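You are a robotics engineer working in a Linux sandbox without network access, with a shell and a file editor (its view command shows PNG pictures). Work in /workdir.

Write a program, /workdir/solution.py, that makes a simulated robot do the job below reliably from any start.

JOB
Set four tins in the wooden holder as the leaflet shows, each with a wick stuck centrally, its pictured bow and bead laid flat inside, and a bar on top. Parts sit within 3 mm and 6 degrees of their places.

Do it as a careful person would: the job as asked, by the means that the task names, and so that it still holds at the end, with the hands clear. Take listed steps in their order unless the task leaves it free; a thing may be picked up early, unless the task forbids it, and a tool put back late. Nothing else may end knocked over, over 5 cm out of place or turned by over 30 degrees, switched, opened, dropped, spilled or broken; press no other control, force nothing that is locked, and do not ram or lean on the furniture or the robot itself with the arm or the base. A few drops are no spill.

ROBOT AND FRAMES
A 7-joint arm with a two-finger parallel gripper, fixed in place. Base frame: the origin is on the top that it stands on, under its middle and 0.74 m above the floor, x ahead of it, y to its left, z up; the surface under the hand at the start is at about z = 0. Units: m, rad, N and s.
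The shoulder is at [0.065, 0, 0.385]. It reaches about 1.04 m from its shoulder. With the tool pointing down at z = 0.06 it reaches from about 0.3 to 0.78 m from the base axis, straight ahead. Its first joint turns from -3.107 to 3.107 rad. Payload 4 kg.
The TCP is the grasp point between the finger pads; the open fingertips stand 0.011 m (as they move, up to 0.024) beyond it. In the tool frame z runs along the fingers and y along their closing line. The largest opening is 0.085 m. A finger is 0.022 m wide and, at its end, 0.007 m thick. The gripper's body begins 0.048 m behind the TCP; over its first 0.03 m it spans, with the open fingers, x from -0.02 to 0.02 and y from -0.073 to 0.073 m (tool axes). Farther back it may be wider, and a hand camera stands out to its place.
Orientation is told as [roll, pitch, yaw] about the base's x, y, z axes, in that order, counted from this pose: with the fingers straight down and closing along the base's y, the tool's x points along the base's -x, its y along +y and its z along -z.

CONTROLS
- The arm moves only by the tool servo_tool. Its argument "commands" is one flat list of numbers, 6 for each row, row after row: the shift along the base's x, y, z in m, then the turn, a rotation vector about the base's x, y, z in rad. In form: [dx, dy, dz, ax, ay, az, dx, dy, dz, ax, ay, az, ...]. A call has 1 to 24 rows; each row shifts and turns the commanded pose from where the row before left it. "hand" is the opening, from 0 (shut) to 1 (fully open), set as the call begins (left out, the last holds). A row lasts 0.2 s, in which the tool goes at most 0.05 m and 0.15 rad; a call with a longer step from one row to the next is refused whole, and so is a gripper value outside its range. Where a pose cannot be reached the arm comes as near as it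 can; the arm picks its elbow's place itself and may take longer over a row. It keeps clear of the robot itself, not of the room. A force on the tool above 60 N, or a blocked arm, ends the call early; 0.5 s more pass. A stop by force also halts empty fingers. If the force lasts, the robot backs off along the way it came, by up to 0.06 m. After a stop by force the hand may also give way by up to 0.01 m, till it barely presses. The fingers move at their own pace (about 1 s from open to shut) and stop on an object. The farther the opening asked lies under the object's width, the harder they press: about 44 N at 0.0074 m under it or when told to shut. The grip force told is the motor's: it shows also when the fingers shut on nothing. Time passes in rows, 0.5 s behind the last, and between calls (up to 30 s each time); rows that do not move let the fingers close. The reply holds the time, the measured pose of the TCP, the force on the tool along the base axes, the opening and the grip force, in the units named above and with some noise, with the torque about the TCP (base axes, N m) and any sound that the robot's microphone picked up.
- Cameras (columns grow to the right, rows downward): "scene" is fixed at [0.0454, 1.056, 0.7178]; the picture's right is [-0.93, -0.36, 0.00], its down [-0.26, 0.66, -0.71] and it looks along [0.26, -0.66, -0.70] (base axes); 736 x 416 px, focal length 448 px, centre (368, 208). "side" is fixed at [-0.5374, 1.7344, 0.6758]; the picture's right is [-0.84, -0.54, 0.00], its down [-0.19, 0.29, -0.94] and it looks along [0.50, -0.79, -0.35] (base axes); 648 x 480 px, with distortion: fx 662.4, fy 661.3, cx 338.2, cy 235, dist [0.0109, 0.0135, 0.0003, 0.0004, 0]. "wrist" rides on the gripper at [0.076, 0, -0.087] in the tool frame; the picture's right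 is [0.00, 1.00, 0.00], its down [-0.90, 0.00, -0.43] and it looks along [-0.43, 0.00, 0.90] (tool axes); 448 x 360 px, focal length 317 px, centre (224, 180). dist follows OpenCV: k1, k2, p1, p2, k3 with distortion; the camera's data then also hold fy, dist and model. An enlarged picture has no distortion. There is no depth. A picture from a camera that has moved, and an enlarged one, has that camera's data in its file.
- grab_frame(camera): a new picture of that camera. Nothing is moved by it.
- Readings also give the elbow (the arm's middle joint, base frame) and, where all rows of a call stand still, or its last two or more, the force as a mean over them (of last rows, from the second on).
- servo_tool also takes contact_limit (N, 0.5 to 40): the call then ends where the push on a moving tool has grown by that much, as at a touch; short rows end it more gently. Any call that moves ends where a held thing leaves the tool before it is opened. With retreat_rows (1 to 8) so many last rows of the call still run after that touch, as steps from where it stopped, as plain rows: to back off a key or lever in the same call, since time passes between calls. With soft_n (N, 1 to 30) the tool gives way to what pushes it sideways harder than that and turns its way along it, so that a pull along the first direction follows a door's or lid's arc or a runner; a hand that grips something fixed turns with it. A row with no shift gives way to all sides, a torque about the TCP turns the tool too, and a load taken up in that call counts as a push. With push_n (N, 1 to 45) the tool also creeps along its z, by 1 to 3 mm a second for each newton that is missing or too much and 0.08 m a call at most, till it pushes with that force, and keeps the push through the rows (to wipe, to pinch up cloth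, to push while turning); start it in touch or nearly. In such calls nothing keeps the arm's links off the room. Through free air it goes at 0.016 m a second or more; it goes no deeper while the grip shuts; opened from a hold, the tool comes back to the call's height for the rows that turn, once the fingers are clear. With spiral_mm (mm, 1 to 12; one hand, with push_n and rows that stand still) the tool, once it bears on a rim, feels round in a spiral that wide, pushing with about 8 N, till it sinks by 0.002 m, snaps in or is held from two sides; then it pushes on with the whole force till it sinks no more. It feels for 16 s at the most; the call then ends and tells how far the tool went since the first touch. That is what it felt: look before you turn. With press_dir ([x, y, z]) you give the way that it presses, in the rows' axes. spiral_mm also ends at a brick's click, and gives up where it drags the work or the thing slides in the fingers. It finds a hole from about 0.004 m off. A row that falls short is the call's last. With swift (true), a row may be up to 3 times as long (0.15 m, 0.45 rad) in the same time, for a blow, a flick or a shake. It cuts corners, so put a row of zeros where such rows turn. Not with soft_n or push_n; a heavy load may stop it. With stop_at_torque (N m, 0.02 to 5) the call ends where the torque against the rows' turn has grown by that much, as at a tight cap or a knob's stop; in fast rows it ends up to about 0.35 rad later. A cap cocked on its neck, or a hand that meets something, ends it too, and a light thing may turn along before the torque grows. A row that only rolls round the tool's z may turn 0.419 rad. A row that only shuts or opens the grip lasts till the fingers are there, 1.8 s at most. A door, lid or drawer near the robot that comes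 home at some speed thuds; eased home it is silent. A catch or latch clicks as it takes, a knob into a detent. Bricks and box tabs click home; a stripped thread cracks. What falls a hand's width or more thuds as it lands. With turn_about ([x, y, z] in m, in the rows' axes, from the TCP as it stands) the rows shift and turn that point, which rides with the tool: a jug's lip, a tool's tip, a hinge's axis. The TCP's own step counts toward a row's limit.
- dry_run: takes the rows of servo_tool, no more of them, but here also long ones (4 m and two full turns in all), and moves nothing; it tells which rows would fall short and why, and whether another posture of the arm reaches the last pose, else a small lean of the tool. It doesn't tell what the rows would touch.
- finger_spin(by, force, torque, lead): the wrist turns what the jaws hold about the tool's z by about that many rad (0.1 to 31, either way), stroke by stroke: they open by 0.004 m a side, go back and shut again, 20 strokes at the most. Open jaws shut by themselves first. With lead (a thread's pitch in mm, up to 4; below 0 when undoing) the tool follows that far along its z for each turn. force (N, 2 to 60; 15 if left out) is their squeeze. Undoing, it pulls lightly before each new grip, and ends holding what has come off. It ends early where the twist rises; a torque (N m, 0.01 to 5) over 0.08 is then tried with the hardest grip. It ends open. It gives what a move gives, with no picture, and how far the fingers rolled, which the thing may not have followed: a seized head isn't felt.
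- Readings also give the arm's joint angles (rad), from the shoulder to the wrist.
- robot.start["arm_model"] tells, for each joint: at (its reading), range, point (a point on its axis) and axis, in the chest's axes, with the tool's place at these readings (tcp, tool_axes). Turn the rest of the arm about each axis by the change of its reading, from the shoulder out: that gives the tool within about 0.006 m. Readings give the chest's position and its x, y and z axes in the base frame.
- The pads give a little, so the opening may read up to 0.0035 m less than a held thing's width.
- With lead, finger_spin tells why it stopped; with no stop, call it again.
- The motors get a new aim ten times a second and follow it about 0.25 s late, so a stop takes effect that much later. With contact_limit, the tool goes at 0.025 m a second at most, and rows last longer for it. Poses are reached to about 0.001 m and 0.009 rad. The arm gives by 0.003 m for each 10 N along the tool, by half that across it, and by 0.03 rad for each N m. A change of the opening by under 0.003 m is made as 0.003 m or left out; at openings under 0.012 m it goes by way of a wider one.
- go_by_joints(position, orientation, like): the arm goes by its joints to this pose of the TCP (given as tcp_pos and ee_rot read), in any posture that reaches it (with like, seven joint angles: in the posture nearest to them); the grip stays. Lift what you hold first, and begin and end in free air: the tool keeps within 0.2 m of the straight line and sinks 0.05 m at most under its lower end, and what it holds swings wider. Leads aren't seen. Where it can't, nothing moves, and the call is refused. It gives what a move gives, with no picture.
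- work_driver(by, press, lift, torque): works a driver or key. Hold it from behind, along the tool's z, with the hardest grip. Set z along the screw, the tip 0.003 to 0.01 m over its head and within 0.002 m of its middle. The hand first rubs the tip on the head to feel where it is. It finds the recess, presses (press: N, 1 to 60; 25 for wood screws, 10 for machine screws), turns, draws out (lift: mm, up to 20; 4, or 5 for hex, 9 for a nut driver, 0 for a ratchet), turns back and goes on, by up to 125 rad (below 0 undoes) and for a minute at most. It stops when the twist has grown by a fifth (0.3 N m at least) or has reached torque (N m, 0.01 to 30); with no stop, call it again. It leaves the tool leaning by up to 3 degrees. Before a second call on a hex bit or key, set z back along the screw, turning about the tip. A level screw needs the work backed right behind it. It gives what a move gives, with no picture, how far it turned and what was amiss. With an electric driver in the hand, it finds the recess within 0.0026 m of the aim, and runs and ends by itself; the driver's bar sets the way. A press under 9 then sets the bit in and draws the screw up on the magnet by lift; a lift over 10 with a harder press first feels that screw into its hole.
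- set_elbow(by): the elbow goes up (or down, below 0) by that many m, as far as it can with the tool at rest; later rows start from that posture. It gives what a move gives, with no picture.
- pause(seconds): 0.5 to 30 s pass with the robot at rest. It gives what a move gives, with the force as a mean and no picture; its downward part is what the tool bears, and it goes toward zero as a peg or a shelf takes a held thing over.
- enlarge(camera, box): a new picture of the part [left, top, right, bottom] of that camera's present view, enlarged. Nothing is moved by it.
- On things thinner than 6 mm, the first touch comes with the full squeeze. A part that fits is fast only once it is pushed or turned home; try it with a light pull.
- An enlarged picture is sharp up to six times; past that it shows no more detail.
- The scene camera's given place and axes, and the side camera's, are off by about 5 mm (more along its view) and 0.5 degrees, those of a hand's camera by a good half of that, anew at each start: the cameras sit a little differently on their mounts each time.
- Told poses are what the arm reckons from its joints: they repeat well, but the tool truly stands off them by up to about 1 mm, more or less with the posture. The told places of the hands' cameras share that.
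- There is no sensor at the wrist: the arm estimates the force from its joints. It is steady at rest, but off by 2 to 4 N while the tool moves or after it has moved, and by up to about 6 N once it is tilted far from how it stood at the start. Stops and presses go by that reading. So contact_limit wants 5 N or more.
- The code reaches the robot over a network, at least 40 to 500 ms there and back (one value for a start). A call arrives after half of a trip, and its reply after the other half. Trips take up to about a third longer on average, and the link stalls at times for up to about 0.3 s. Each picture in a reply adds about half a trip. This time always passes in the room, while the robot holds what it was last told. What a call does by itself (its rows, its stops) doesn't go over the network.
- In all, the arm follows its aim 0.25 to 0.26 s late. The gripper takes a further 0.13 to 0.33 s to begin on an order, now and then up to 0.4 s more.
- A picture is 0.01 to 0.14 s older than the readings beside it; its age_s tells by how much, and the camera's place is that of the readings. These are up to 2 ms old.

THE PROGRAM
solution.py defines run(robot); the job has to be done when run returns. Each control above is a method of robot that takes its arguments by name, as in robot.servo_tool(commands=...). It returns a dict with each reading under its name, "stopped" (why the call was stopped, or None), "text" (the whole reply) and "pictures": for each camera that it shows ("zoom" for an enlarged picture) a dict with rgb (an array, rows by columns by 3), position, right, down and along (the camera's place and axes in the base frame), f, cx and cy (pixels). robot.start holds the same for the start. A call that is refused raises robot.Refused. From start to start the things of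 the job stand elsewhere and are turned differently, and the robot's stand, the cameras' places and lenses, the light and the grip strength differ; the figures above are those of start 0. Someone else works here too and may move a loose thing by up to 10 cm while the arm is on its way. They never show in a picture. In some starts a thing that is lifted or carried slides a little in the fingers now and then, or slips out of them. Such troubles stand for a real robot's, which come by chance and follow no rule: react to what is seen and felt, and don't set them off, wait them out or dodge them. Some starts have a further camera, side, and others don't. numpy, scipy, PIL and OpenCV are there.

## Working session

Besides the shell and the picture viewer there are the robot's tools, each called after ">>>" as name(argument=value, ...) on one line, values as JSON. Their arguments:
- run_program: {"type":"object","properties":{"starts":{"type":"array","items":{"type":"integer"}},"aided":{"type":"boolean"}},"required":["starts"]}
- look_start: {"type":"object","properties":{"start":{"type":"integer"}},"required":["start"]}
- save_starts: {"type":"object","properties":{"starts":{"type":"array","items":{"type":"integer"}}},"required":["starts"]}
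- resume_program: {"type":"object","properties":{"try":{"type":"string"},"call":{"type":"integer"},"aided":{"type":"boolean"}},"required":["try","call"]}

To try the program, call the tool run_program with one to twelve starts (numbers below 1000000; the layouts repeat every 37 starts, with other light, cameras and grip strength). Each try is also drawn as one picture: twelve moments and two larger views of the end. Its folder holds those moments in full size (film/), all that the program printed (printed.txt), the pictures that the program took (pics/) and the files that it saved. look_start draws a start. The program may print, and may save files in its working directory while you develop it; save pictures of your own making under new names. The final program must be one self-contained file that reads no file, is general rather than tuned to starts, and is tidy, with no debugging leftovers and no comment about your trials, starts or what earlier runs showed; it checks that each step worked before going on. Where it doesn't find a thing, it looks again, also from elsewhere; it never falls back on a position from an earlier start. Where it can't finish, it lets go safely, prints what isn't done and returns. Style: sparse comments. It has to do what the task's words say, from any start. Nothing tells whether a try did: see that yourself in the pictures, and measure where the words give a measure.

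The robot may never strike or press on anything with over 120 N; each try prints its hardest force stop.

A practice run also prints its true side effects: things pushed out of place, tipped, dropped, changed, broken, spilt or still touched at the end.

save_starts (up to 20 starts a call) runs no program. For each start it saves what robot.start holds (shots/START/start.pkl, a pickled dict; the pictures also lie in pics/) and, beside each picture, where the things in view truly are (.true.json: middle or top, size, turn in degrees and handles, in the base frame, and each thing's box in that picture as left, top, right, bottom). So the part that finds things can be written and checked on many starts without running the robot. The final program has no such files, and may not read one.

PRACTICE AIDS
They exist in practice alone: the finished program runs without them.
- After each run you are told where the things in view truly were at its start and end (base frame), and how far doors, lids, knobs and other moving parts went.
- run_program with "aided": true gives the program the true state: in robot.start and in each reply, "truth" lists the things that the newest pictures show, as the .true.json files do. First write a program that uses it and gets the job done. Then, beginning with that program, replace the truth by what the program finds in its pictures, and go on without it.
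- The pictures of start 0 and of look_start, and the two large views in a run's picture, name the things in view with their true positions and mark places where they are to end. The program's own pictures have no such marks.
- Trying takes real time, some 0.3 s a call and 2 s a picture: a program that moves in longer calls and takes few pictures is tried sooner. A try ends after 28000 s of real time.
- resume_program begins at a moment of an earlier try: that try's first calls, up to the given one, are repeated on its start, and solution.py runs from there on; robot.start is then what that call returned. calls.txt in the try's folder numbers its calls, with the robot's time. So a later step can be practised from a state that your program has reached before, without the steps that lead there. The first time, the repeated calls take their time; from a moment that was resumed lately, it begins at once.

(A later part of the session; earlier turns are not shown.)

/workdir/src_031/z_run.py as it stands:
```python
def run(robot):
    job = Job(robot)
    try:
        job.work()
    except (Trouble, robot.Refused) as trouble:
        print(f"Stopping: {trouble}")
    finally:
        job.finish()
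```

```bash
cd /workdir && sed -n 420,896p src/g_job.py && cat src/z_run.py
```

```text
            raise Trouble(f"a {part.kind} does not hold still")
        way = grip.pose.axes[:, 2]
        self.approach(grip.pose, way, {"tin": 0.02, "wick": 0.012 if part.lying else 0.026}.get(part.kind, 0.014))
        touched = self.feel(grip.pose.p - arm.pose.p)
        if part.lying and grip.pose.into(part.middle)[2] > 0 and not touched and lowest(grip.pose, finger_boxes(0.0023)) < self.world.floor(part.middle) + 0.001:
            touched = self.feel(-0.002 * UP)
        if touched and arm.pose.p[2] - grip.pose.p[2] > 0.003:
            arm.shift(-0.05 * way)
            raise Trouble(f"something is in the way of a {part.kind}")
        self.check(arm.shift(0.0005 * UP) if touched else arm.settle(grip.pose))
        arm.open_to(grip.squeeze)
        arm.rest(2)
        self.held, self.grip = part, grip
        if not self.holding():
            self.let_go()
            raise Trouble(f"the grip on a {part.kind} failed")
        grip.pose = arm.pose
        if part.kind == "wick" and not part.lying and part.foot[2] == POCKET_FLOOR:
            # Near the pocket's wall the tab would catch under it.
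            inward = min((self.world.pocket(k) - part.foot for k in range(4)), key=np.linalg.norm)
            self.check(arm.shift(normal(inward) * max(0.0, np.linalg.norm(inward) - 0.012), 0.003))
        self.check(arm.shift(0.012 * UP, 0.006))
        self.check(arm.shift(-0.03 * way, 0.015))
        if not self.holding():
            raise Trouble(f"the {part.kind} slipped out")

    def in_hand(self):
        """Where the held part would be if it had stayed as it was taken."""
        part, spin = self.held, self.arm.pose.axes @ self.grip.pose.axes.T
        return replace(part, foot=self.arm.pose.out(self.grip.pose.into(part.foot)), axis=spin @ part.axis,
                       yaw=heading(spin @ unit(part.yaw)))

    def line_up(self, foot, yaw=None):
        """Looks at the held part; gives the pose that brings it to its place."""
        expected = self.in_hand()
        seen = self.look_at(expected)
        if not self.holding():
            raise Trouble(f"the {seen.kind} slipped out")
        slack = 0.002 if seen.kind in ("bow", "bead") else 0.004
        if seen.score < 0.8 * GOOD_FIT[seen.kind] or apart(seen.foot, expected.foot) > slack:
            raise Slid(f"the {seen.kind} has slid in the fingers")
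        return carried(self.arm.pose, replace(seen, foot=at_height(seen.foot, expected.foot[2])), foot,
                       seen.yaw if yaw is None else yaw)

    def release(self, by):
        """Opens the fingers by so much, and by more if they stay on the part."""
        arm, before = self.arm, self.arm.gap
        self.held = None
        for extra in (0.0, 0.0015, 0.003):
            arm.open_to(before + by + extra)
            arm.rest(1)
            if arm.gap > min(before + 0.002, FULL_GAP - 0.001):
                break

    def let_go(self, by=None):
        self.release(by or max(self.grip.wide - self.grip.width, 0.005))
        self.check(self.arm.shift(-0.065 * self.arm.pose.axes[:, 2], 0.012))

    # ---- putting down

    def free_spots(self, part):
        """Bare places on the bench with room all round, the handiest first."""
        world = self.world
        spots = world.holder.out(lattice((-0.3, -0.3), (0.3, 0.3), 0.02))
        taken = np.vstack([world.fixtures, world.furniture] + [body_points(p) for p in world.parts if p is not part])
        room = cKDTree(taken[:, :2]).query(spots[:, :2])[0] - (0.01 if part.kind == "bead" else 0.03)
        out = np.linalg.norm((spots - SHOULDER)[:, :2], axis=1)
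        costs = (4 * ramp(room, 0.07 if part.lying else 0.045, 0.01) + 10 * np.maximum(abs(out - 0.47) - 0.1, 0)
                 + 2 * np.linalg.norm(spots - part.foot, axis=1) + np.linalg.norm(spots - world.holder.origin, axis=1))
        return [spots[k] for k in np.argsort(costs) if room[k] > 0.012 and not world.cluttered(spots[k])
                and world.floor(spots[k]) == 0]

    def park(self):
        """Sets the held part down on the bench, where it can be taken in a better grip."""
        arm, part, grip = self.arm, self.held, self.grip
        goal, height = part, 0.0
        if grip.rights:
            spin, pivot = righting(part), part.foot if part.lying else part.middle
            grip = replace(grip, pose=Pose(pivot + spin @ (grip.pose.p - pivot), spin @ grip.pose.axes))
            goal = replace(part, axis=UP.copy())
            if not part.lying:
                under = min(lowest(grip.pose, finger_boxes(grip.width)), lowest(grip.pose, body_boxes(grip.wide)) - 0.004)
                height = max(0.001, part.foot[2] - under)
        elif part.lying:
            height = max(TAB_R, part.foot[2] - lowest(grip.pose, finger_boxes(grip.width)))
        best = (np.inf, None, None)
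        for rank, spot in enumerate(self.free_spots(part)[:40:3]):
            places = [(at_height(spot - goal.lying * WICK_H / 2 * unit(a), height + 0.0007), a) for a in all_round(12)]
            if goal.lying or (part.kind in ("bow", "bar") and not grip.rights):
                places = [place for place in places if self.handy(replace(goal, foot=place[0], yaw=place[1]))]
            cost, pose, place = self.best_pose(goal, grip, places, [part])
            best = min(best, (cost + 0.05 * rank, pose, place), key=lambda option: option[0])
            if best[0] < 0.3 + 0.05 * rank:
                break
        if best[0] > 4:
            raise Trouble(f"there is no room to set a {part.kind} down")
        _, pose, (foot, yaw) = best
        self.travel(pose.moved(0.025 * UP))
        self.approach(pose, -UP, 0.01)
        self.feel(pose.p - (0.003 if part.kind == "bead" else 0) * UP - arm.pose.p)
        part.flat = part.flat and part.kind != "bead"
        if goal.lying:
            part.foot, part.yaw, part.axis = at_height(foot, TAB_R), yaw, np.cos(0.12) * unit(yaw) - np.sin(0.12) * UP
        else:
            tumble = 0.022 * (part.kind == "bow" and grip.rights)
            part.foot, part.yaw, part.axis = at_height(foot + tumble * unit(yaw), 0.0), yaw, UP.copy()
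        self.let_go()

    def handy(self, part):
        """Whether a part that lay so could be taken in the grip that it needs next."""
        if part.lying:
            part = replace(part, foot=at_height(part.foot, TAB_R), axis=np.cos(0.12) * unit(part.yaw) - np.sin(0.12) * UP)
        clearance = self.world.obstacles([self.held])
        return any((grip.direct or grip.rights) and within_reach(grip.pose) and within_reach(grip.hover)
                   and strain(grip.pose) < (0.3 if part.flat else 0.9)
                   and min(clearance(p, grip.wide) for p in (grip.pose, grip.hover)) > 0.004
                   for grip in GRIPS[part.kind](part, self.world))

    def carry_over(self, k, rise):
        """Brings the held part above its place in pocket k; gives that place."""
        _, pose, place = self.best_pose(self.held, self.grip, self.places(self.held, self.grip, k), self.contents(k))
        if pose is None:
            raise Slid(f"the {self.held.kind} cannot reach its place in this grip")
        self.travel(pose.moved(rise * UP))
        return place

    def touch_down(self, k):
        """Sets the held wick on the tin's floor until it is seen to stand in its place there."""
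        arm = self.arm
        self.sight(k)
        goal = self.line_up(self.aim("wick", k))
        for attempt in range(5):
            self.close_in(goal.moved(0.003 * UP))
            if not self.feel(-0.009 * UP) or abs(arm.pose.p[2] - goal.p[2]) > 0.005:
                raise Slid("the wick does not meet the tin's floor where it should")
            self.sight(k)
            aim = self.aim("wick", k)
            seen = self.look_at(replace(self.in_hand(), foot=at_height(self.in_hand().foot, aim[2])))
            if seen.score < 0.36:
                raise Slid("the wick has slid in the fingers")
            if inside(Frame(aim, self.world.holder.yaw).into(seen.foot), np.array([0.0004, 0.0009]) * (1 + attempt / 3)):
                break
            goal = arm.pose.moved(at_height(aim - seen.foot, 0.0))
            if attempt < 4:
                self.check(arm.shift(0.002 * UP))
        return at_height(seen.foot, aim[2])

    def put_tin(self, k):
        arm = self.arm
        foot, _ = self.carry_over(k, 0.02)
        goal = self.line_up(foot)
        self.approach(goal, -UP, 0.011)
        self.feel(goal.p - 0.002 * UP - arm.pose.p)
        if arm.pose.p[2] > goal.p[2] + 0.003:
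            raise Slid("the tin does not go into its pocket")
        self.let_go(0.01)
        return foot, 0.0

    def put_wick(self, k):
        self.carry_over(k, 0.035)
        for attempt in range(4):
            try:
                foot = self.touch_down(k)
            except Trouble:
                foot = at_height(self.in_hand().foot, self.aim("wick", k)[2])
                if not self.holding() or not self.lifts_tin(k):
                    raise
                break
            self.check(self.arm.shift(-(0.0015 + 0.0004 * attempt) * UP, 0.001))
            self.arm.rest(12)
            if self.lifts_tin(k):
                break
        else:
            raise Slid("the wick does not stick")
        self.let_go(0.012)
        return foot, 0.0

    def lifts_tin(self, k):
        """Lifts the held wick a little; if the tin comes up with it, sets that down again."""
        arm, tin, low = self.arm, self.done["tin"][k], self.arm.pose
        self.check(arm.shift(0.011 * UP, 0.002))
        view, merits = [self.close_up(tin.middle, 0.042)], []
        for by in (arm.pose.p - low.p, 0.0):
            seen = fit_rim(view, replace(tin, foot=tin.foot + by), (0.002, 0.001))
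            merits.append(seen.score - apart(seen.foot, tin.foot + by) / 0.005)
        if merits[0] > merits[1]:
            self.check(arm.shift(low.p + 0.0012 * UP - arm.pose.p, 0.002))
        return merits[0] > merits[1]

    def put_bow(self, k):
        """The fingers straddle the wick and drop the bow from as low as they fit into the tin."""
        arm = self.arm
        _, yaw = self.carry_over(k, 0.064)
        tin = self.sight(k)
        foot = Frame(tin.foot, yaw).out([BOW_DROP, 0], tin.foot[2] + TIN_FLOOR)
        goal = self.line_up(foot + 0.0095 * UP, yaw)
        self.approach(goal, -UP, 0.056)
        self.approach(goal, -UP, 0.018)
        if self.feel(goal.p - arm.pose.p) and arm.pose.p[2] > goal.p[2] + 0.004:
            raise Slid("the bow does not go into the tin")
        for _ in range(3):
            self.release(0.003)
            arm.open_to(0.016)
            if arm.gap < 0.019:
                break
        self.check(arm.shift(0.065 * UP, 0.012))
        return foot, yaw

    def put_bead(self, k):
        """The fingers stay just above the bow. With the tin's wall close behind them, they open by the least they can."""
        arm = self.arm
        self.carry_over(k, 0.064)
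        self.sight(k)
        foot = self.aim("bead", k)
        self.close_in(self.line_up(foot + 0.0034 * UP))
        if not self.holding():
            raise Trouble("the bead slipped out")
        self.release(0.004)
        self.check(arm.shift(0.012 * UP + 0.001 * unit(self.world.holder.yaw), 0.003))
        self.check(arm.shift(0.058 * UP, 0.012))
        return foot, 0.0

    def put_bar(self, k):
        """The least push on the tin would set its bead rolling, so the bar is let go just above the rim."""
        arm, wick = self.arm, self.done["wick"][k]
        _, yaw = self.carry_over(k, 0.042)
        self.sight(k)
        foot = self.aim("bar", k)
        goal = self.line_up(foot + 0.0022 * UP, yaw)
        self.close_in(goal.moved((wick.foot[2] + WICK_H + 0.001 - foot[2]) * UP))
        if self.feel((goal.p[2] - arm.pose.p[2]) * UP) and arm.pose.p[2] > goal.p[2] + 0.003:
            self.check(arm.shift(0.035 * UP))
            raise Slid("the bar does not go over the wick")
        self.let_go(0.004)
        return foot, yaw

    # ---- checking and correcting

    def twist_off(self, part):
        """How far a part is turned from its place."""
        yaw = part.yaw - self.world.holder.yaw
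        return {"bow": wrap(yaw), "bar": wrap(2 * yaw - np.pi) / 2}.get(part.kind, 0.0)

    def misfit(self, part, k):
        """The share of what is allowed that a part is off its place, by the pocket or by the tin."""
        if not part.flat:
            return np.inf
        place = self.done["tin"][k].foot + PLACE[part.kind] * unit(self.world.holder.yaw)
        off = max(apart(part.foot, place), apart(part.foot, place - self.play[k]))
        return max(np.hypot(off, 0.0013 * (part.kind == "bow")) / 0.003, abs(self.twist_off(part)) / np.radians(6))

    def bow_lies_well(self, k, strict):
        bow, wick = self.done["bow"][k], self.done["wick"][k]
        clear = apart(bow.foot, wick.foot) > min(BOW_CLEAR, apart(self.aim("bow", k), wick.foot)) - 0.00025
        return clear and self.misfit(bow, k) < (0.9 if strict else 0.97) and abs(self.twist_off(bow)) < np.radians(3.5 if strict else 4.5)

    def handiest(self, poses):
        return min(poses, key=lambda pose: strain(pose) + 0.05 * abs(pose.twist - self.arm.twist) + 9 * (not within_reach(pose)))

    def drag(self, k):
        """Presses the fingertips on the bow, astride the wick, and draws it toward its place."""
        arm, bow, wick = self.arm, self.done["bow"][k], self.done["wick"][k]
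        shift = at_height(self.aim("bow", k) - bow.foot, 0.0)
        way = shift / np.linalg.norm(shift)
        slips_off_tab = 0.0005 * (apart(bow.foot, wick.foot) < 0.0122 and shift @ way > 0.0012)
        shift, spin = way * min(0.004, shift @ way - slips_off_tab), np.clip(-self.twist_off(bow), -0.25, 0.25)
        along = heading(bow.foot + shift / 2 - wick.foot) - spin / 2
        spot = bow.foot + 0.0055 * unit(along) + (BOW_H - 0.0002) * UP
        start = self.handiest([pad_on(spot, tool_axes(along + flip), 0.0105, edge) for flip, edge in ((0, PAD_HALF), (np.pi, -PAD_HALF))])
        arm.open_to(0.0105)
        self.travel(start.moved(0.056 * UP))
        self.approach(start.moved(-0.001 * way), -UP, 0.004)
        self.check(arm.shift(0.0007 * way))
        if self.feel(-0.008 * UP):
            goal = carried(arm.pose, bow, bow.foot + shift, bow.yaw + spin)
            self.check(arm.shift(-0.0009 * UP))
            halfway = Pose(at_height(goal.p - 0.5 * shift, arm.pose.p[2]), goal.axes)
            if abs(spin) > 0.02 or shift @ way > 0.002:
                self.check(arm.follow(line(arm.pose, halfway, 0.001)))
            self.check(arm.glide(goal, way))
            bow.foot, bow.yaw = bow.foot + shift, bow.yaw + spin
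        self.check(arm.shift(0.06 * UP, 0.016))

    def centre(self, k):
        """Takes a tin by its rim, without lifting it, and draws it back to the middle of its pocket."""
        arm, tin, yaw = self.arm, self.done["tin"][k], self.holder.yaw
        shift = -(self.play[k] @ unit(yaw)) * unit(yaw)
        way, spot = normal(shift), at_height(self.world.pocket(k) - shift, tin.foot[2] + TIN_H - 0.0005)
        start = self.handiest([pad_on(spot, tool_axes(yaw + flip), 0.057, back=0.009) for flip in (0, np.pi)])
        arm.open_to(0.066)
        self.travel(start.moved(0.045 * UP))
        self.approach(start.moved(-0.002 * way), -UP, 0.0)
        self.check(arm.shift(0.002 * way, 0.001))
        goal = self.look_at(tin).foot + shift
        arm.open_to(0.055)
        arm.rest(2)
        self.check(arm.glide(arm.pose.moved(np.clip((goal - self.look_at(tin).foot) @ way, 0, 0.0015) * way), way))
        self.release(0.008)
        self.check(arm.shift(0.05 * UP, 0.016))

    def roll(self, bead, by):
        """Rolls a bead along under the shut fingertips; tells whether there was room for that."""
        arm, top, clearance = self.arm, bead.foot + BEAD_H * UP, self.world.obstacles([bead])
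        starts = [pad_on(top - by / 2, tool_axes(heading(by) + flip), 0.0) for flip in (0, np.pi)]
        starts = [pose for pose in starts if all(within_reach(p) and clearance(p, 0.0) > 0.003 for p in (pose, pose.moved(2 * by)))]
        if not starts or self.world.floor(bead.foot + by + 0.008 * normal(by)) != bead.foot[2]:
            return False
        start = self.handiest(starts)
        arm.open_to(0.0)
        self.travel(start.moved(0.02 * UP))
        self.approach(start, -UP, 0.004)
        self.feel(-0.008 * UP)
        self.check(arm.shift(-0.0006 * UP))
        self.check(arm.shift(2 * by, 0.002))
        self.check(arm.shift(0.003 * UP, 0.001))
        self.check(arm.shift(0.03 * UP))
        bead.foot = bead.foot + by
        return True

    def examine(self, part):
        """Measures a fallen bow, bead or bar from three sides, and sees which way up it lies; gives the pictures."""
        world = self.world
        self.arm.open_to(FULL_GAP)
        for _ in range(2):
            expected = part.foot
            views = self.look_round(part.middle, {"bow": 0.03, "bead": 0.02, "bar": 0.05}[part.kind], 3)
            seen = self.refit(part, views)
            if seen.score < 0.75 and part.kind != "bar":
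                seen = max(seen, self.refit(spot_near(views[0], expected, 0.035, part, world.palette), views), key=lambda fit: fit.score)
            self.update(part, seen)
            if apart(part.foot, expected) < (0.012 if part.kind == "bow" else 0.007):
                break
        if part.kind == "bow":
            part.flat = lies_face_up(views, part, world.palette, world.of("wick"))
        return views

    def stand_up(self, bead):
        """Rolls a bead until its hole is upright; tells whether there was room for that."""
        top = UP
        for _ in range(10):
            views = self.examine(bead)
            bore = fit_bore([(view, self.refit(bead, [view]).middle) for view in views])
            if bore[2] > 0.98:
                bead.flat = True
                return True
            top = -bore if bore[2] >= 0 and bore @ top < 0 else bore
            way, angle = -unit(heading(top)), min(np.arccos(top[2]), 2.5)
            if not self.roll(bead, way * angle * (BEAD_R - 0.0002)):
                return False
            top = turn(angle * np.cross(UP, way)) @ top
        raise Trouble("a bead does not come upright")

    def withdraw(self, k, *kinds):
        """Counts these parts of pocket k as loose again."""
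        for kind in kinds:
            if self.done[kind][k]:
                self.done[kind][k].placed, self.done[kind][k] = False, None

    def confirm(self, k):
        """Measures what is in pocket k. A tin or a bow is drawn into its place; a bead or a bar that is amiss is done anew."""
        self.inspect(k)
        wick, bow, bead, bar = (self.done[kind][k] for kind in ("wick", "bow", "bead", "bar"))
        if any(part and self.misfit(part, k) > most for part, most in ((wick, 1.0), (bow, 1.0), (bead, 0.97), (bar, 0.95))):
            self.withdraw(k, "bar" if bar else "bead")
        for attempt in range(0 if bead or bar else 9):
            if abs(self.play[k] @ unit(self.holder.yaw)) > 0.00055 + 0.00005 * attempt:
                self.centre(k)
            elif bow and not self.bow_lies_well(k, attempt < 4):
                self.drag(k)
            else:
                break
            self.inspect(k)

    # ---- the steps

    def loose(self, kind, k):
        parts = self.world.of(kind, placed=False)
        if kind in ("bow", "bead"):
            inks = self.world.palette.inks[kind]

            def unlike(part, ink):
                return np.linalg.norm((part.tone - ink)[1:])

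            parts = [part for part in parts if unlike(part, inks[k]) < min(0.45, 0.1 + min(unlike(part, ink) for ink in inks))]
        return parts

    def in_the_way(self, k):
        """The uppermost loose part in pocket k, or in or on its tin."""
        margin = -0.004 if self.done["tin"][k] else 0.005
        parts = [part for part in self.world.parts if not part.placed and part.kind != "tin"
                 and np.linalg.norm((body_points(part) - self.world.pocket(k))[:, :2], axis=1).min() < TIN_R + margin]
        return sorted(parts, key=lambda part: -part.foot[2])[:1]

    def unload(self):
        """Puts down what is still held and gets the hand clear; tells whether a part was set down in good order."""
        arm = self.arm
        if self.held and self.holding():
            try:
                self.check(arm.shift(0.02 * UP))
                self.park()
                return True
            except Trouble:
                arm.shift(-max(0.0, lowest(arm.pose, finger_boxes(arm.gap) + self.load())) * UP, 0.004, contact_limit=5)
                arm.open_to(arm.gap + 0.004)
        if self.held:
            self.held.flat, self.held = False, None
        arm.shift(0.04 * UP)
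        return False

    def put(self, kind, k):
        """Fetches a part for pocket k; tells whether it went there, or only to where it is handier."""
        blocking = self.in_the_way(k)
        parts = blocking or self.loose(kind, k)
        if not parts:
            raise Trouble(f"no {kind} was found")
        parts = [part for part in parts if part.flat] or parts[:1]
        if not parts[0].flat and parts[0].kind != "bead":
            self.examine(parts[0])
        elif not parts[0].flat and not blocking:
            self.stand_up(parts[0])
        ready = parts[0].flat and not blocking
        self.take(parts[:1] if kind == "bead" else parts, k if ready else None)
        part = self.held
        if part.kind == kind:
            self.fetched[kind, k] = part
        if not ready or not self.grip.direct:
            self.park()
            if blocking and self.done["tin"][k]:
                self.unchecked.add(k)
            return False
        part.foot, part.yaw = getattr(self, "put_" + kind)(k)
        part.axis, part.placed, self.done[kind][k] = UP.copy(), True, part
        return True

    def step(self, kind, k):
        """Puts a part in its place, unless it is there, and checks its pocket."""
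        try:
            if self.done[kind][k] or self.put(kind, k):
                self.unchecked.add(k)
                self.confirm(k)
                self.unchecked.discard(k)
        except Trouble as trouble:
            print(f"{kind} {k + 1}: {trouble}")
            self.setbacks[kind, k] += 1
            if self.setbacks[kind, k] >= 9:
                raise Trouble(f"{kind} {k + 1} could not be put in") from trouble
            if isinstance(trouble, Gone):
                self.withdraw(k, *list(self.done)[list(self.done).index(trouble.part.kind):])
            if self.done["tin"][k]:
                self.unchecked.add(k)
            if not self.unload():
                self.look_again()

    def work(self):
        """Goes by the leaflet's order, and looks into each tin once more at the end."""
        tries, reviewed = Counter(), False
        while True:
            tasks = [(kind, k) for k in sorted(self.unchecked) for kind in list(self.done)[::-1] if self.done[kind][k]]
            tasks += [(kind, k) for kind, k in itertools.product(self.done, range(4)) if not self.done[kind][k]]
            if not tasks and reviewed:
                return
            if not tasks:
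                self.unchecked, reviewed = set(range(4)), True
                continue
            tries[tasks[0]] += 1
            if tries[tasks[0]] > 30:
                raise Trouble(f"{tasks[0][0]} {tasks[0][1] + 1} does not come right")
            self.step(*tasks[0])

    def finish(self):
        self.unload()
        self.arm.shift(max(0.0, 0.2 - self.arm.pose.p[2]) * UP, 0.03)
        undone = [f"{kind} {k + 1}" for kind, parts in self.done.items() for k, part in enumerate(parts)
                  if not part or self.misfit(part, k) > 1]
        print("Not done: " + ", ".join(undone) if undone else "All four tins are ready.")


def run(robot):
    job = Job(robot)
    try:
        job.get_bearings()
        job.work()
    except (Trouble, robot.Refused) as trouble:
        print(f"Stopping: {trouble}")
    finally:
        job.finish()
```

```bash
cd /workdir && cat src/e_world.py src/f_grips.py && cat exp/dev.py
```

```text
# ---------------------------------------------------------------- what stands on the bench

STAND = np.array([-0.083, -0.123, 0.058]), np.array([0.123, 0.223, 0.101])
POLE = np.array([-0.085, 0.145, 0.0]), np.array([-0.015, 0.215, 0.7])
TRAY_HALF, TRAY_FLOOR, TRAY_RIM = np.array([0.097, 0.054]), 0.004, 0.008
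CARD_HALF, CARD_TOP = np.array([0.092, 0.0225]), 0.006
LEAFLET_WIDTH, LEAFLET_HEIGHT, LEAFLET_SLOPE = 0.42, 0.3, np.radians(62)


def find_slab(views, area, palette, half):
    """A pale-edged, flat rectangle of the given size, or None."""
    grid = Grid(*area, 0.0025)
    edge, count = mosaic(views, grid, 0.007, palette.grey)
    taken, _ = mosaic(views, grid, 0.007, lambda view: 1 - palette.bare(view))
    taken[count == 0] = 0.5
    scores, yaws = best_turn(grid.step, 0.125, np.radians(np.arange(0, 180, 2)), lambda local: (
        mean_under(edge, inside(local, half) & ~inside(local, half - 0.004)) / 3
        + mean_under(taken, inside(local, half)) * 2 / 3
        - mean_under(taken, inside(local, half + 0.008) & ~inside(local, half + 0.001))))
    for row, col in summits(scores, 0.65, 20):
        return Frame(grid.place(col, row), grid.frame.yaw + yaws[row, col])
    return None


def find_leaflet(views, holder, palette):
    """The middle of the leaflet's foot, with x pointing behind it, or None."""
    grid = Grid(holder, 0.6, 0.004)
    bare, count = mosaic(views, grid, 0.002, palette.bare)
    grey, _ = mosaic(views, grid, 0.002, palette.grey)
    sheet = np.float32((count > 0) * grey * (1 - bare))

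    def score(local):
        depth, along = local[..., 0], abs(local[..., 1]) - LEAFLET_WIDTH / 2
        return (mean_under(sheet, (abs(depth - 0.005) < 0.005) & (along < 0))
                + mean_under(bare, (abs(depth + 0.005) < 0.005) & (along < 0))
                + mean_under(bare, (abs(depth - 0.005) < 0.005) & (abs(along - 0.02) < 0.02)) / 2) / 2.5

    scores, yaws = best_turn(grid.step, 0.26, np.radians(np.arange(0, 360, 1.5)), score)
    for row, col in summits(scores, 0.8, 30):
        return Frame(grid.place(col, row), holder.yaw + yaws[row, col])
    return None


def lies_on(frame, half, points):
    return inside(frame.into(points), half) if frame else np.zeros(np.shape(points)[:-1], bool)


def shell(low, high, step):
    points = lattice(low, high, step)
    return points[np.any(np.isclose(points, low) | np.isclose(points, high), axis=1)]


def body_points(part):
    if part.kind == "wick":
        return np.vstack([part.foot + np.outer(np.linspace(0, WICK_H, 15), part.axis), tab_ring(part.foot, part.axis, 12)])
    if part.kind == "tin":
        return part.foot + np.vstack([ring(TIN_R, TIN_H, 48), ring(0.026, TIN_H / 2), ring(TIN_FOOT_R, 0)])
    if part.kind == "bead":
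        return part.foot + np.vstack([ring(BEAD_R, BEAD_MID, 10), ring(0.004, 2 * BEAD_MID - 0.001, 5)])
    half, top = (BAR_HALF, BAR_H) if part.kind == "bar" else (BOW_HALF, BOW_H)
    points = part.frame.out(lattice(-half, half, 0.005), part.foot[2] + top)
    return points - np.outer((points - part.foot)[:, :2] @ part.axis[:2] / part.axis[2], UP)


def hull_points(part):
    """Points round all that a part hides from above."""
    points = body_points(part)
    if part.kind == "wick":
        return points
    points = np.vstack([points, points - np.outer(points[:, 2] - part.foot[2], UP) * (part.kind != "bead")])
    return (points[:, None] + ring(0.001, 0, 4)).reshape(-1, 3)


def box_gap(local, boxes):
    """The least distance of points from the boxes; below 0 inside one."""
    least = 1.0
    for low, high in boxes:
        beyond = np.maximum(np.subtract(low, local), local - high)
        worst = beyond.max(1)
        k = worst < min(least, 0.04)
        if k.any():
            least = min(least, np.where(worst[k] < 0, worst[k], np.linalg.norm(np.maximum(beyond[k], 0), axis=1)).min())
    return min(least, 0.04)


class World:
    """The holder, the tray, the loose parts and whatever else is in the hand's way."""

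    def __init__(self, views, holder):
        self.holder, self.area = holder, (holder, 0.45)
        self.palette = Palette(views, holder)
        self.leaflet = find_leaflet(views, holder, self.palette)
        self.parts, self.wall = [], 0.0
        self.map(views)

    def map(self, views):
        """Carves away all the space through which a camera has seen the bare top. Behind the holder that ends at a wall."""
        self.tray, self.card = (find_slab(views, self.area, self.palette, half) for half in (TRAY_HALF, CARD_HALF))
        self.grid = grid = Grid(self.holder, 0.6, 0.004)
        points = grid.points(0)
        clear = {view: cv2.erode(np.maximum(self.palette.bare(view), self.palette.wooden(view)), np.ones((2, 2)))
                 for view in views}
        known = self.on_holder(points, 0.006) | lies_on(self.tray, TRAY_HALF + 0.006, points)
        known |= lies_on(self.card, CARD_HALF + 0.006, points)
        known |= np.all((points[..., :2] > STAND[0][:2] - 0.03) & (points[..., :2] < STAND[1][:2] + 0.03), -1)
        for tin in spot_tins(views, self.area, self.palette):
            if fit_rim(showing(views, tin.middle), tin).score > 0.4:
                known |= np.linalg.norm(points - tin.foot, axis=-1) < TIN_R + 0.012
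        behind = np.zeros(grid.shape, bool)
        if self.leaflet:
            behind = inside(self.leaflet.into(points) - [0.15, 0], [0.152, LEAFLET_WIDTH / 2 + 0.004])

        bare, count = mosaic(views, grid, 0.0, self.palette.bare)
        self.wall = grid.local[ndimage.binary_opening(bare * count > 0.9, np.ones((3, 3)))][:, 0].max(initial=self.wall)
        share, count = mosaic(views, grid, 0.004, clear.get)
        solid = ndimage.binary_opening((share * count < 0.5) & ~known & ~behind, np.ones((5, 5)))
        self.heights = np.zeros(grid.shape)
        blobs, _ = ndimage.label(solid)
        big = np.bincount(blobs.ravel())[blobs] * grid.step ** 2 > 0.005
        levels = np.arange(0.008, 0.275, 0.012)
        cloud = []
        for z in levels:
            self.heights[solid] = z
            share, count = mosaic(views, grid, z, clear.get)
            above = solid & (share * count < 0.5) & (big | (z < 0.04))
            skin = solid & ~ndimage.binary_erosion(above, iterations=2, border_value=1)
            cloud.append(points[::2, ::2][skin[::2, ::2]] + z * UP)
            solid = above
        self.heights[behind] = 0.3
        cloud += [shell(*STAND, 0.012), shell(*POLE, 0.02)]
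        if self.leaflet:
            face = lattice((0, -LEAFLET_WIDTH / 2), (LEAFLET_HEIGHT, LEAFLET_WIDTH / 2), 0.008)
            cloud.append(self.leaflet.out(face * [np.cos(LEAFLET_SLOPE), 1]) + np.outer(face[:, 0] * np.sin(LEAFLET_SLOPE), UP))
        self.furniture = np.vstack(cloud)

        top = lattice(HOLDER_LOW, HOLDER_HIGH, 0.005)
        top = top[np.linalg.norm(top[:, None] - POCKETS, axis=2).min(1) > POCKET_R]
        low = [self.holder.out(top, HOLDER_TOP)]
        if self.card:
            low.append(self.card.out(lattice(-CARD_HALF, CARD_HALF, 0.005), CARD_TOP))
        if self.tray:
            low.append(self.tray.out(shell(-TRAY_HALF + 0.001, TRAY_HALF - 0.001, 0.004), TRAY_RIM))
        self.fixtures = np.vstack(low)

    def on_holder(self, points, margin=0.0):
        local = self.holder.into(points)
        return np.all((local > HOLDER_LOW - margin) & (local < HOLDER_HIGH + margin), -1)

    def pocket(self, k):
        return self.holder.out(POCKETS[k], POCKET_FLOOR)

    def cell(self, point):
        col, row = np.clip(self.grid.cell(point).round().astype(int), 0, 2 * self.grid.mid)
        return row, col

    def cluttered(self, point):
        return self.heights[self.cell(point)] > 0

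    def tin_at(self, point):
        return next((tin for tin in self.of("tin") if apart(tin.foot, point) < TIN_R - 0.004), None)

    def floor(self, point):
        """The height of what a small thing at this place rests on."""
        if self.tin_at(point):
            return self.tin_at(point).foot[2] + TIN_FLOOR
        if self.on_holder(point):
            return POCKET_FLOOR if min(apart(self.pocket(k), point) for k in range(4)) < POCKET_R else HOLDER_TOP
        if lies_on(self.tray, TRAY_HALF, point):
            return TRAY_FLOOR
        return CARD_TOP if lies_on(self.card, CARD_HALF, point) else 0.0

    def grounded(self, part):
        """The part as it rests on its floor, if it was seen upright and near that."""
        floor = self.floor(part.foot)
        return part if part.leaning or abs(part.foot[2] - floor) > 0.003 else replace(part, foot=at_height(part.foot, floor))

    def of(self, kind, placed=None):
        return [part for part in self.parts if part.kind == kind and placed in (None, part.placed)]

    def obstacles(self, skip=(), berth=0.001):
        """A function that tells how near the hand, with its load, comes to anything."""
        small = np.vstack([self.fixtures] + [body_points(part) for part in self.parts if part not in skip])

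        def clearance(pose, gap, load=()):
            boxes = finger_boxes(gap) + body_boxes(gap) + list(load)
            body = pose.out(np.vstack([corners(*box) for box in body_boxes(gap)]))
            rear = max(self.holder.into(body)[:, 0].max(), self.holder.into(SHOULDER + pose.wrist)[0] + WRIST_R)
            least = min(body[:, 2].min(), self.wall - 0.005 - rear)
            for points, size in ((self.furniture, 0.005), (small, berth)):
                near = points[(abs(points - pose.out([0, 0, -0.13])) < 0.25).all(1)]
                local = pose.into(near)
                local = local[(abs(local[:, :2]) < 0.14).all(1) & (local[:, 2] < 0.11)]
                if len(local):
                    least = min(least, box_gap(local, boxes) - size)
            return least

        return clearance


# ---------------------------------------------------------------- ways to take a part

KNOT_X = 0.0013


@dataclass
class Grip:
    pose: Pose
    wide: float  # the opening on the way in and out
    width: float  # the opening on the part
    squeeze: float  # the opening asked
    cost: float
    direct: bool = False  # whether the part can go to its place in this grip
    rights: bool = False  # whether the part is to be turned upright, or rolled over, in this grip

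    @property
    def hover(self):
        return self.pose.backed(0.065)


def pad_on(point, axes, gap, across=0.0, back=0.0):
    """The pose that brings a spot between the pads, `back` from their tips, to a point."""
    return Pose(point - axes @ np.array([across, 0, tip_reach(gap) - back]), axes)


def pitched(side, degrees):
    """Tool axes leaning about the closing line; above 0 the hand leans away from its camera."""
    return tool_axes(side, np.radians(degrees), side + np.pi)


def low_corner(degrees):
    return -PAD_HALF * np.clip(degrees / 25, -1, 1)


def tips_at(pose, gaps, z):
    return pose.moved((z - min(lowest(pose, finger_boxes(gap)) for gap in gaps)) * UP)


def carried(pose, part, foot, yaw):
    """The pose that keeps the hand's hold on a part when that is at another place."""
    spin = turn((yaw - part.yaw) * UP)
    return Pose(foot + spin @ (pose.p - part.foot), spin @ pose.axes)


def all_round(count=24):
    return np.arange(count) * 2 * np.pi / count


def rolling_way(part):
    """Where the top of a bow or a bar goes when that is rolled about its length."""
    return part.yaw + np.pi / 2 * (part.kind == "bar")


def righting(part):
    """The turn that stands a wick up or levels a bar, or that rolls a bow or a bar on to its next side."""
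    if part.leaning:
        return Rotation.align_vectors([UP], [part.axis])[0].as_matrix()
    return turn(np.radians(83) * np.cross(UP, unit(rolling_way(part))))


def rolling_grips(part, point, wide, width):
    """Grips by the two ends, with the hand leaning against the way of the roll."""
    for lean in (47, -36):
        axes = pitched(rolling_way(part) + np.pi * (lean < 0), lean)
        pose = pad_on(point, axes, width, low_corner(lean) * (part.kind == "bow"))
        yield Grip(tips_at(pose, (wide, width), part.foot[2] + 0.0007), wide, width, width - 0.004, -1.5, rights=True)


def tin_grips(tin, world):
    for side, lean in itertools.product(all_round(), (0, 10, -10, 20, -20, 30, -30, 38, 45)):
        pose = pad_on(tin.foot + (TIN_H - 0.0005) * UP, pitched(side, lean), 0.057, back=0.0115)
        for wide in (0.072, 0.066):
            yield Grip(pose, wide, 0.0572, 0.054, abs(lean) / 30 + (wide < 0.07) * 0.5, direct=abs(lean) <= 30)


def wick_grips(wick, world):
    if not wick.lying:
        for side, lean in itertools.product(all_round(), (0, 10, -10, 20, -20, 30, -30)):
            pose = pad_on(wick.foot + 0.042 * wick.axis, pitched(side, lean), 0.0023, back=0.01)
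            yield Grip(pose, 0.018, 0.0023, 0.0, abs(lean) / 30, direct=lean == 0 and not wick.leaning)
        return
    for flip in (0, 1):
        side, sign = wick.yaw + flip * np.pi, 2 * flip - 1
        if wick.foot[2] < TAB_R + 0.0015 and world.floor(wick.foot + WICK_H * wick.axis) == 0 and wick.axis[2] < -0.08:
            for lean in (44, 40):
                pose = pad_on(wick.foot + 0.034 * wick.axis, pitched(side, sign * lean), 0.0023, low_corner(sign * lean))
                yield Grip(tips_at(pose, [0.0023], 0.0), 0.016, 0.0023, 0.0, (44 - lean) / 10 - 1, rights=True)
        for spot, lean, wide in itertools.product((0.02, 0.025, 0.03, 0.036, 0.044), (0, 15, -15, 30, -30), (0.014, 0.009)):
            point = wick.foot + spot * wick.axis
            pose = pad_on(point, pitched(side, lean), 0.0023, low_corner(lean))
            yield Grip(tips_at(pose, [0.0023], max(world.floor(point), point[2] - 0.003)), wide, 0.0023, 0.0,
                       1.5 + abs(lean) / 30 + abs(spot - 0.025) * 30 + (wide < 0.01) * 0.4)


def bow_grips(bow, world):
    """The pads take the tips of the loops with their very edge, so that they fit into the tin."""
    if not bow.flat:
        yield from rolling_grips(bow, bow.frame.out([KNOT_X, 0]), 0.032, 0.0229)
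    for flip, lean in itertools.product((0, 1), (0, 8, -8, 16, -16, 24, -24)):
        side = bow.yaw + flip * np.pi
        edge = (1 - 2 * flip) if lean == 0 else -np.sign(lean)
        outward = edge * (1 - 2 * flip)
        corner = bow.frame.out([KNOT_X + outward * (0.0007 if lean == 0 else 0.003), 0], bow.foot[2] + 0.002)
        yield Grip(pad_on(corner, pitched(side, lean), 0.0229, edge * PAD_HALF), 0.032, 0.0229, 0.019,
                   abs(lean) / 30, direct=bow.flat and lean == 0)


def bead_grips(bead, world):
    """The pads take the bead with a corner. In a tin they straddle the wick, and a slight lean keeps them above the bow."""
    tin = world.tin_at(bead.foot)
    if tin:
        for aside, flip in itertools.product((0, 0.15, -0.15, 0.3, -0.3), (0, 1)):
            inward = heading(tin.foot - bead.foot) + aside
            corner = bead.foot + (BEAD_MID - 0.0015) * UP - 0.002 * unit(inward)
            pose = pad_on(corner, pitched(inward + flip * np.pi, 6.5 - 13 * flip), 0.0148, (2 * flip - 1) * PAD_HALF)
            yield Grip(pose, 0.0172, 0.0148, 0.011, 2 * abs(aside) + 0.3 * flip)
        return
    for side, (lean, edge) in itertools.product(all_round(), ((0, -1), (0, 1), (16, -1), (-16, 1), (26, -1), (-26, 1))):
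        beyond, below = (0.003, 0.0025) if lean else (0.0025, 0.0015)
        corner = bead.foot + (BEAD_MID - below) * UP + edge * beyond * unit(side)
        yield Grip(pad_on(corner, pitched(side, lean), 0.0148, edge * PAD_HALF), 0.022, 0.0148, 0.011,
                   abs(lean) / 30 + 0.3 * (edge > 0), direct=not lean)


def bar_grips(bar, world):
    if bar.leaning:
        spin = righting(bar).T
        for grip in bar_grips(replace(bar, axis=UP), world):
            if not grip.rights and grip.width < 0.02:
                yield replace(grip, pose=Pose(bar.foot + spin @ (grip.pose.p - bar.foot), spin @ grip.pose.axes), rights=True)
        return
    if not bar.flat:
        yield from rolling_grips(bar, bar.foot, FULL_GAP, 0.076)
    thick = 0.014 if bar.flat else 0.0125
    for flip, lean, roll in itertools.product((0, np.pi), (0, 10, -10, 20, -20, 30, -30, 38, 44), (0, 12, -12)):
        for side, shifts, wide, width in ((bar.yaw + flip, (0, 0.015, -0.015, 0.028, -0.028), 0.026, thick),
                                          (bar.yaw + flip + np.pi / 2, (0, 0.005, -0.005), FULL_GAP, 0.076)):
            if roll and width > 0.02 or world.tin_at(bar.foot) and (lean or roll):
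                continue
            axes = pitched(side, lean) @ turn([np.radians(roll), 0, 0])
            for shift in shifts:
                across = low_corner(lean) * (1 if width < 0.02 else 0.7)
                pose = pad_on(bar.foot + 0.004 * UP + shift * unit(side), axes, width, across)
                plain = not (lean or roll)
                yield Grip(tips_at(pose, (wide, width), bar.foot[2] + (0.004 if plain else 0.0015)), wide, width,
                           width - 0.003, abs(lean) / 30 + abs(roll) / 8 + abs(shift) * 20 + 0.5 * (width > 0.02),
                           direct=bar.flat and abs(lean) <= 10 and not roll and not shift and width < 0.02)


GRIPS = {"tin": tin_grips, "wick": wick_grips, "bow": bow_grips, "bead": bead_grips, "bar": bar_grips}


def strain(pose):
    """How near a pose takes the arm to its stops, or to rolling its forearm over."""
    _, below, beside = wrist_bend(pose)
    return (0.5 * (pose.twist / 2.75) ** 4 + 0.3 * ramp(np.hypot(*pose.wrist[:2]), 0.28, 0.25)
            + 0.8 * ramp(abs(beside) - 0.7 * max(below, 0), 0.03, 0.25))


def risk(room):
    return 1.5 * ramp(room, 0.007, 0.0) + (4 - 1000 * room if room < 0 else 0)


import time, pickle
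np.set_printoptions(suppress=True, linewidth=200, precision=2)
class PK(pickle.Pickler):
    def persistent_id(self,o):
        if isinstance(o,type) and globals().get(o.__name__) is o: return o.__name__
class UP_(pickle.Unpickler):
    def persistent_load(self,name): return globals()[name]
import builtins
class Proxy:
    def __init__(s,r): s.r,s.n,s.truth=r,0,None
    def __getattr__(s,k):
        f=getattr(s.r,k)
        if k in('start','Refused'): return f
        def g(**kw):
            s.n+=1; rep=f(**kw)
            if k not in('enlarge','grab_frame','dry_run'):
                c=np.reshape(kw.get('commands',[0]*6),(-1,6))
                builtins.print(s.n,f"{rep['clock']:.0f}s",k[:5],len(c),np.round(c.sum(0)*1000,1),'->',np.round(np.array(rep['tcp_pos'])*1000,1),np.round(np.array(rep['ee_rot'])*1000),'q',np.round(rep['joint angles'],2),'F',np.round(rep['wrist_force']),rep['finger_gap'],(rep['stopped'] or '')[:60],file=TRACE,flush=True)
            if rep.get('truth') and k in('enlarge','grab_frame'): s.truth=rep['truth']
            return rep
        return g
def run(robot):
    global TRACE; TRACE=open('trace.txt','w')
    robot=Proxy(robot)
    if 'STATES' in globals():
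        globals()['STATE']=STATES[min(STATES,key=lambda t:abs(t-robot.r.start['clock']))]
        robot.start=dict(robot.r.start,pictures={'wrist':dict(rgb=np.zeros((360,448,3)),f=316.9,cx=224.,cy=180.)})
    job = Job(robot); t0=time.time(); LOG=open('log.txt','w'); VIEWS=[]
    def log(*a): print(f'{job.arm.reply["clock"]:.0f}s', *a, file=LOG, flush=True)
    def loc(p):
        h=job.world.holder
        return f'{p.kind} {np.append(h.into(p.foot),p.foot[2])*1000} yaw {np.degrees(wrap(p.yaw-h.yaw)):.1f}'+(f' ax {p.axis}' if p.kind=='wick' else '')+f' sc {p.score:.2f}'
    def hook(obj,name,after):
        f=getattr(obj,name)
        def g(*a,**k):
            r=f(*a,**k); after(r,*a,**k); return r
        setattr(obj,name,g)
    hook(job,'take_stock',lambda r,v:(log('STOCK',round(time.time()-t0),*['\n    '+loc(p) for p in job.world.parts if not p.placed]),pickle.dump(([(x.rgb.clip(0,255).astype(np.uint8),x.told,x.f,x.centre,x.gap) for x in v],job.mount,job.holder.origin,job.holder.yaw),open(f'survey{job.surveys}.pkl','wb'))))
    hook(job,'apply',lambda r,m,h,v:log('mount',m*1000,h.origin*1000,np.degrees(h.yaw)))
    hook(job,'plan',lambda r,ps,k:log('PLAN',k,loc(r[0]),'cost',round(r[1].cost,2),'direct',r[1].direct,'rights',r[1].rights,'lean',np.degrees(r[1].pose.tilt).round(),'twist',round(r[1].pose.twist,2),'w',r[1].wide))
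    n=[0]
    def true(p):
        T=robot.truth; T=T.get('things',[]) if isinstance(T,dict) else T or []
        T=[t for t in T if p.kind==t['name'].split()[-1]]
        if not T: return ''
        t=min(T,key=lambda t:apart(t['centre'],p.middle)); h=job.world.holder
        if apart(t['centre'],p.middle)>0.03: return ''
        return f"TRUE {np.append(h.into(np.array(t['centre'])),t['centre'][2])*1000} yaw {np.degrees(wrap(np.radians(t['yaw']+90)-h.yaw)):.0f} tilt {t['tilt']}"
    def seen(r,p,**k): log('  look #%d'%n[0],loc(r),'d',np.round(job.world.holder.into(r.foot)-job.world.holder.into(p.foot),5)*1000,round(np.degrees(wrap(r.yaw-p.yaw)),1),true(r))
    step=job.step; job.true=true
    def dumped(kind,k):
        PK(open(f'state_{kind}{k}_{robot.n}.pkl','wb')).dump({a:getattr(job,a) for a in('mount','world','done','holder','ghosts','surveys','play')}); step(kind,k)
    job.step=dumped
    hook(job,'look_at',seen)
    def keep(r,*a): VIEWS.append((r.rgb.astype(np.uint8),r.told,r.f,r.centre,r.gap)); n[0]=len(VIEWS)-1
    hook(job,'close_up',keep)
    hook(job,'feel',lambda r,by:log('  feel',by*1000,r,'z',round(job.arm.pose.p[2]*1000,1),'F',job.arm.force))
    hook(job,'take',lambda r,*a:log('  took gap',job.arm.gap,job.arm.reply['grip_force'],'q',np.round(job.arm.reply['joint angles'],1)))
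    hook(job,'lifts_tin',lambda r,k:log('  lifts',r))
    hook(job.arm,'glide',lambda r,g,w:log('  glide left',round((g.p-job.arm.pose.p)@w*1000,2)))
    def insp(r,k):
        f=Frame(job.world.pocket(k),job.holder.yaw)
        log('INSPECT #%d'%n[0],k,*[f"| {p.kind} {f.into(p.foot)*1000} {np.degrees(job.twist_off(p)):.1f} m{job.misfit(p,k):.2f} s{p.score:.2f}"+(' t'+true(p).split()[-1] if true(p) else '') for p in job.contents(k)])
    hook(job,'inspect',insp)
    hook(job.arm,'unwind',lambda r:log('  UNFLIP',job.arm.reply['joint angles']))
    hook(job,'roll',lambda r,b,by:log('  W roll',r,by*1000,true(b)[-9:]))
    hook(job,'stand_up',lambda r,b:log('  W stood',r,true(b)[-9:]))
    hook(job,'withdraw',lambda r,k,*a:log('  W withdraw',k,a))
    hook(job,'examine',lambda r,p:log('  W examined',loc(p),'flat',p.flat,p.axis,true(p)))
    hook(job,'centre',lambda r,k:log('  W centred',k))
    hook(job,'park',lambda r:log('  parked'))
    hook(job.arm,'note',lambda r,rep:r and log('  STOP',r[:150],'gap',rep['finger_gap']))
    hook(job.arm,'can_follow',lambda r,p:r or log('  dry run says no'))
    globals()['print']=lambda *a,**k:(builtins.print(*a,**k), k.get('file') or builtins.print('!!',*a,file=LOG,flush=True))
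    try:
        if 'STATE' in globals():
            import io,zlib,base64
            job.__dict__.update(UP_(io.BytesIO(zlib.decompress(base64.b64decode(STATE)))).load())
            job.world.wall=getattr(job.world,"wall",0.408); job.arm.level=job.mount[6]; job.arm.note(job.arm.reply); job.arm.rest(1)
            experiment(job,log)
        else: job.get_bearings(); job.work()
    except (Trouble, robot.Refused) as trouble:
        print(f"Stopping: {trouble}")
    finally:
        job.finish()
        job.holder and pickle.dump((VIEWS,job.mount,job.holder.origin,job.holder.yaw),open('views.pkl','wb'))
        print('real',round(time.time()-t0))
```

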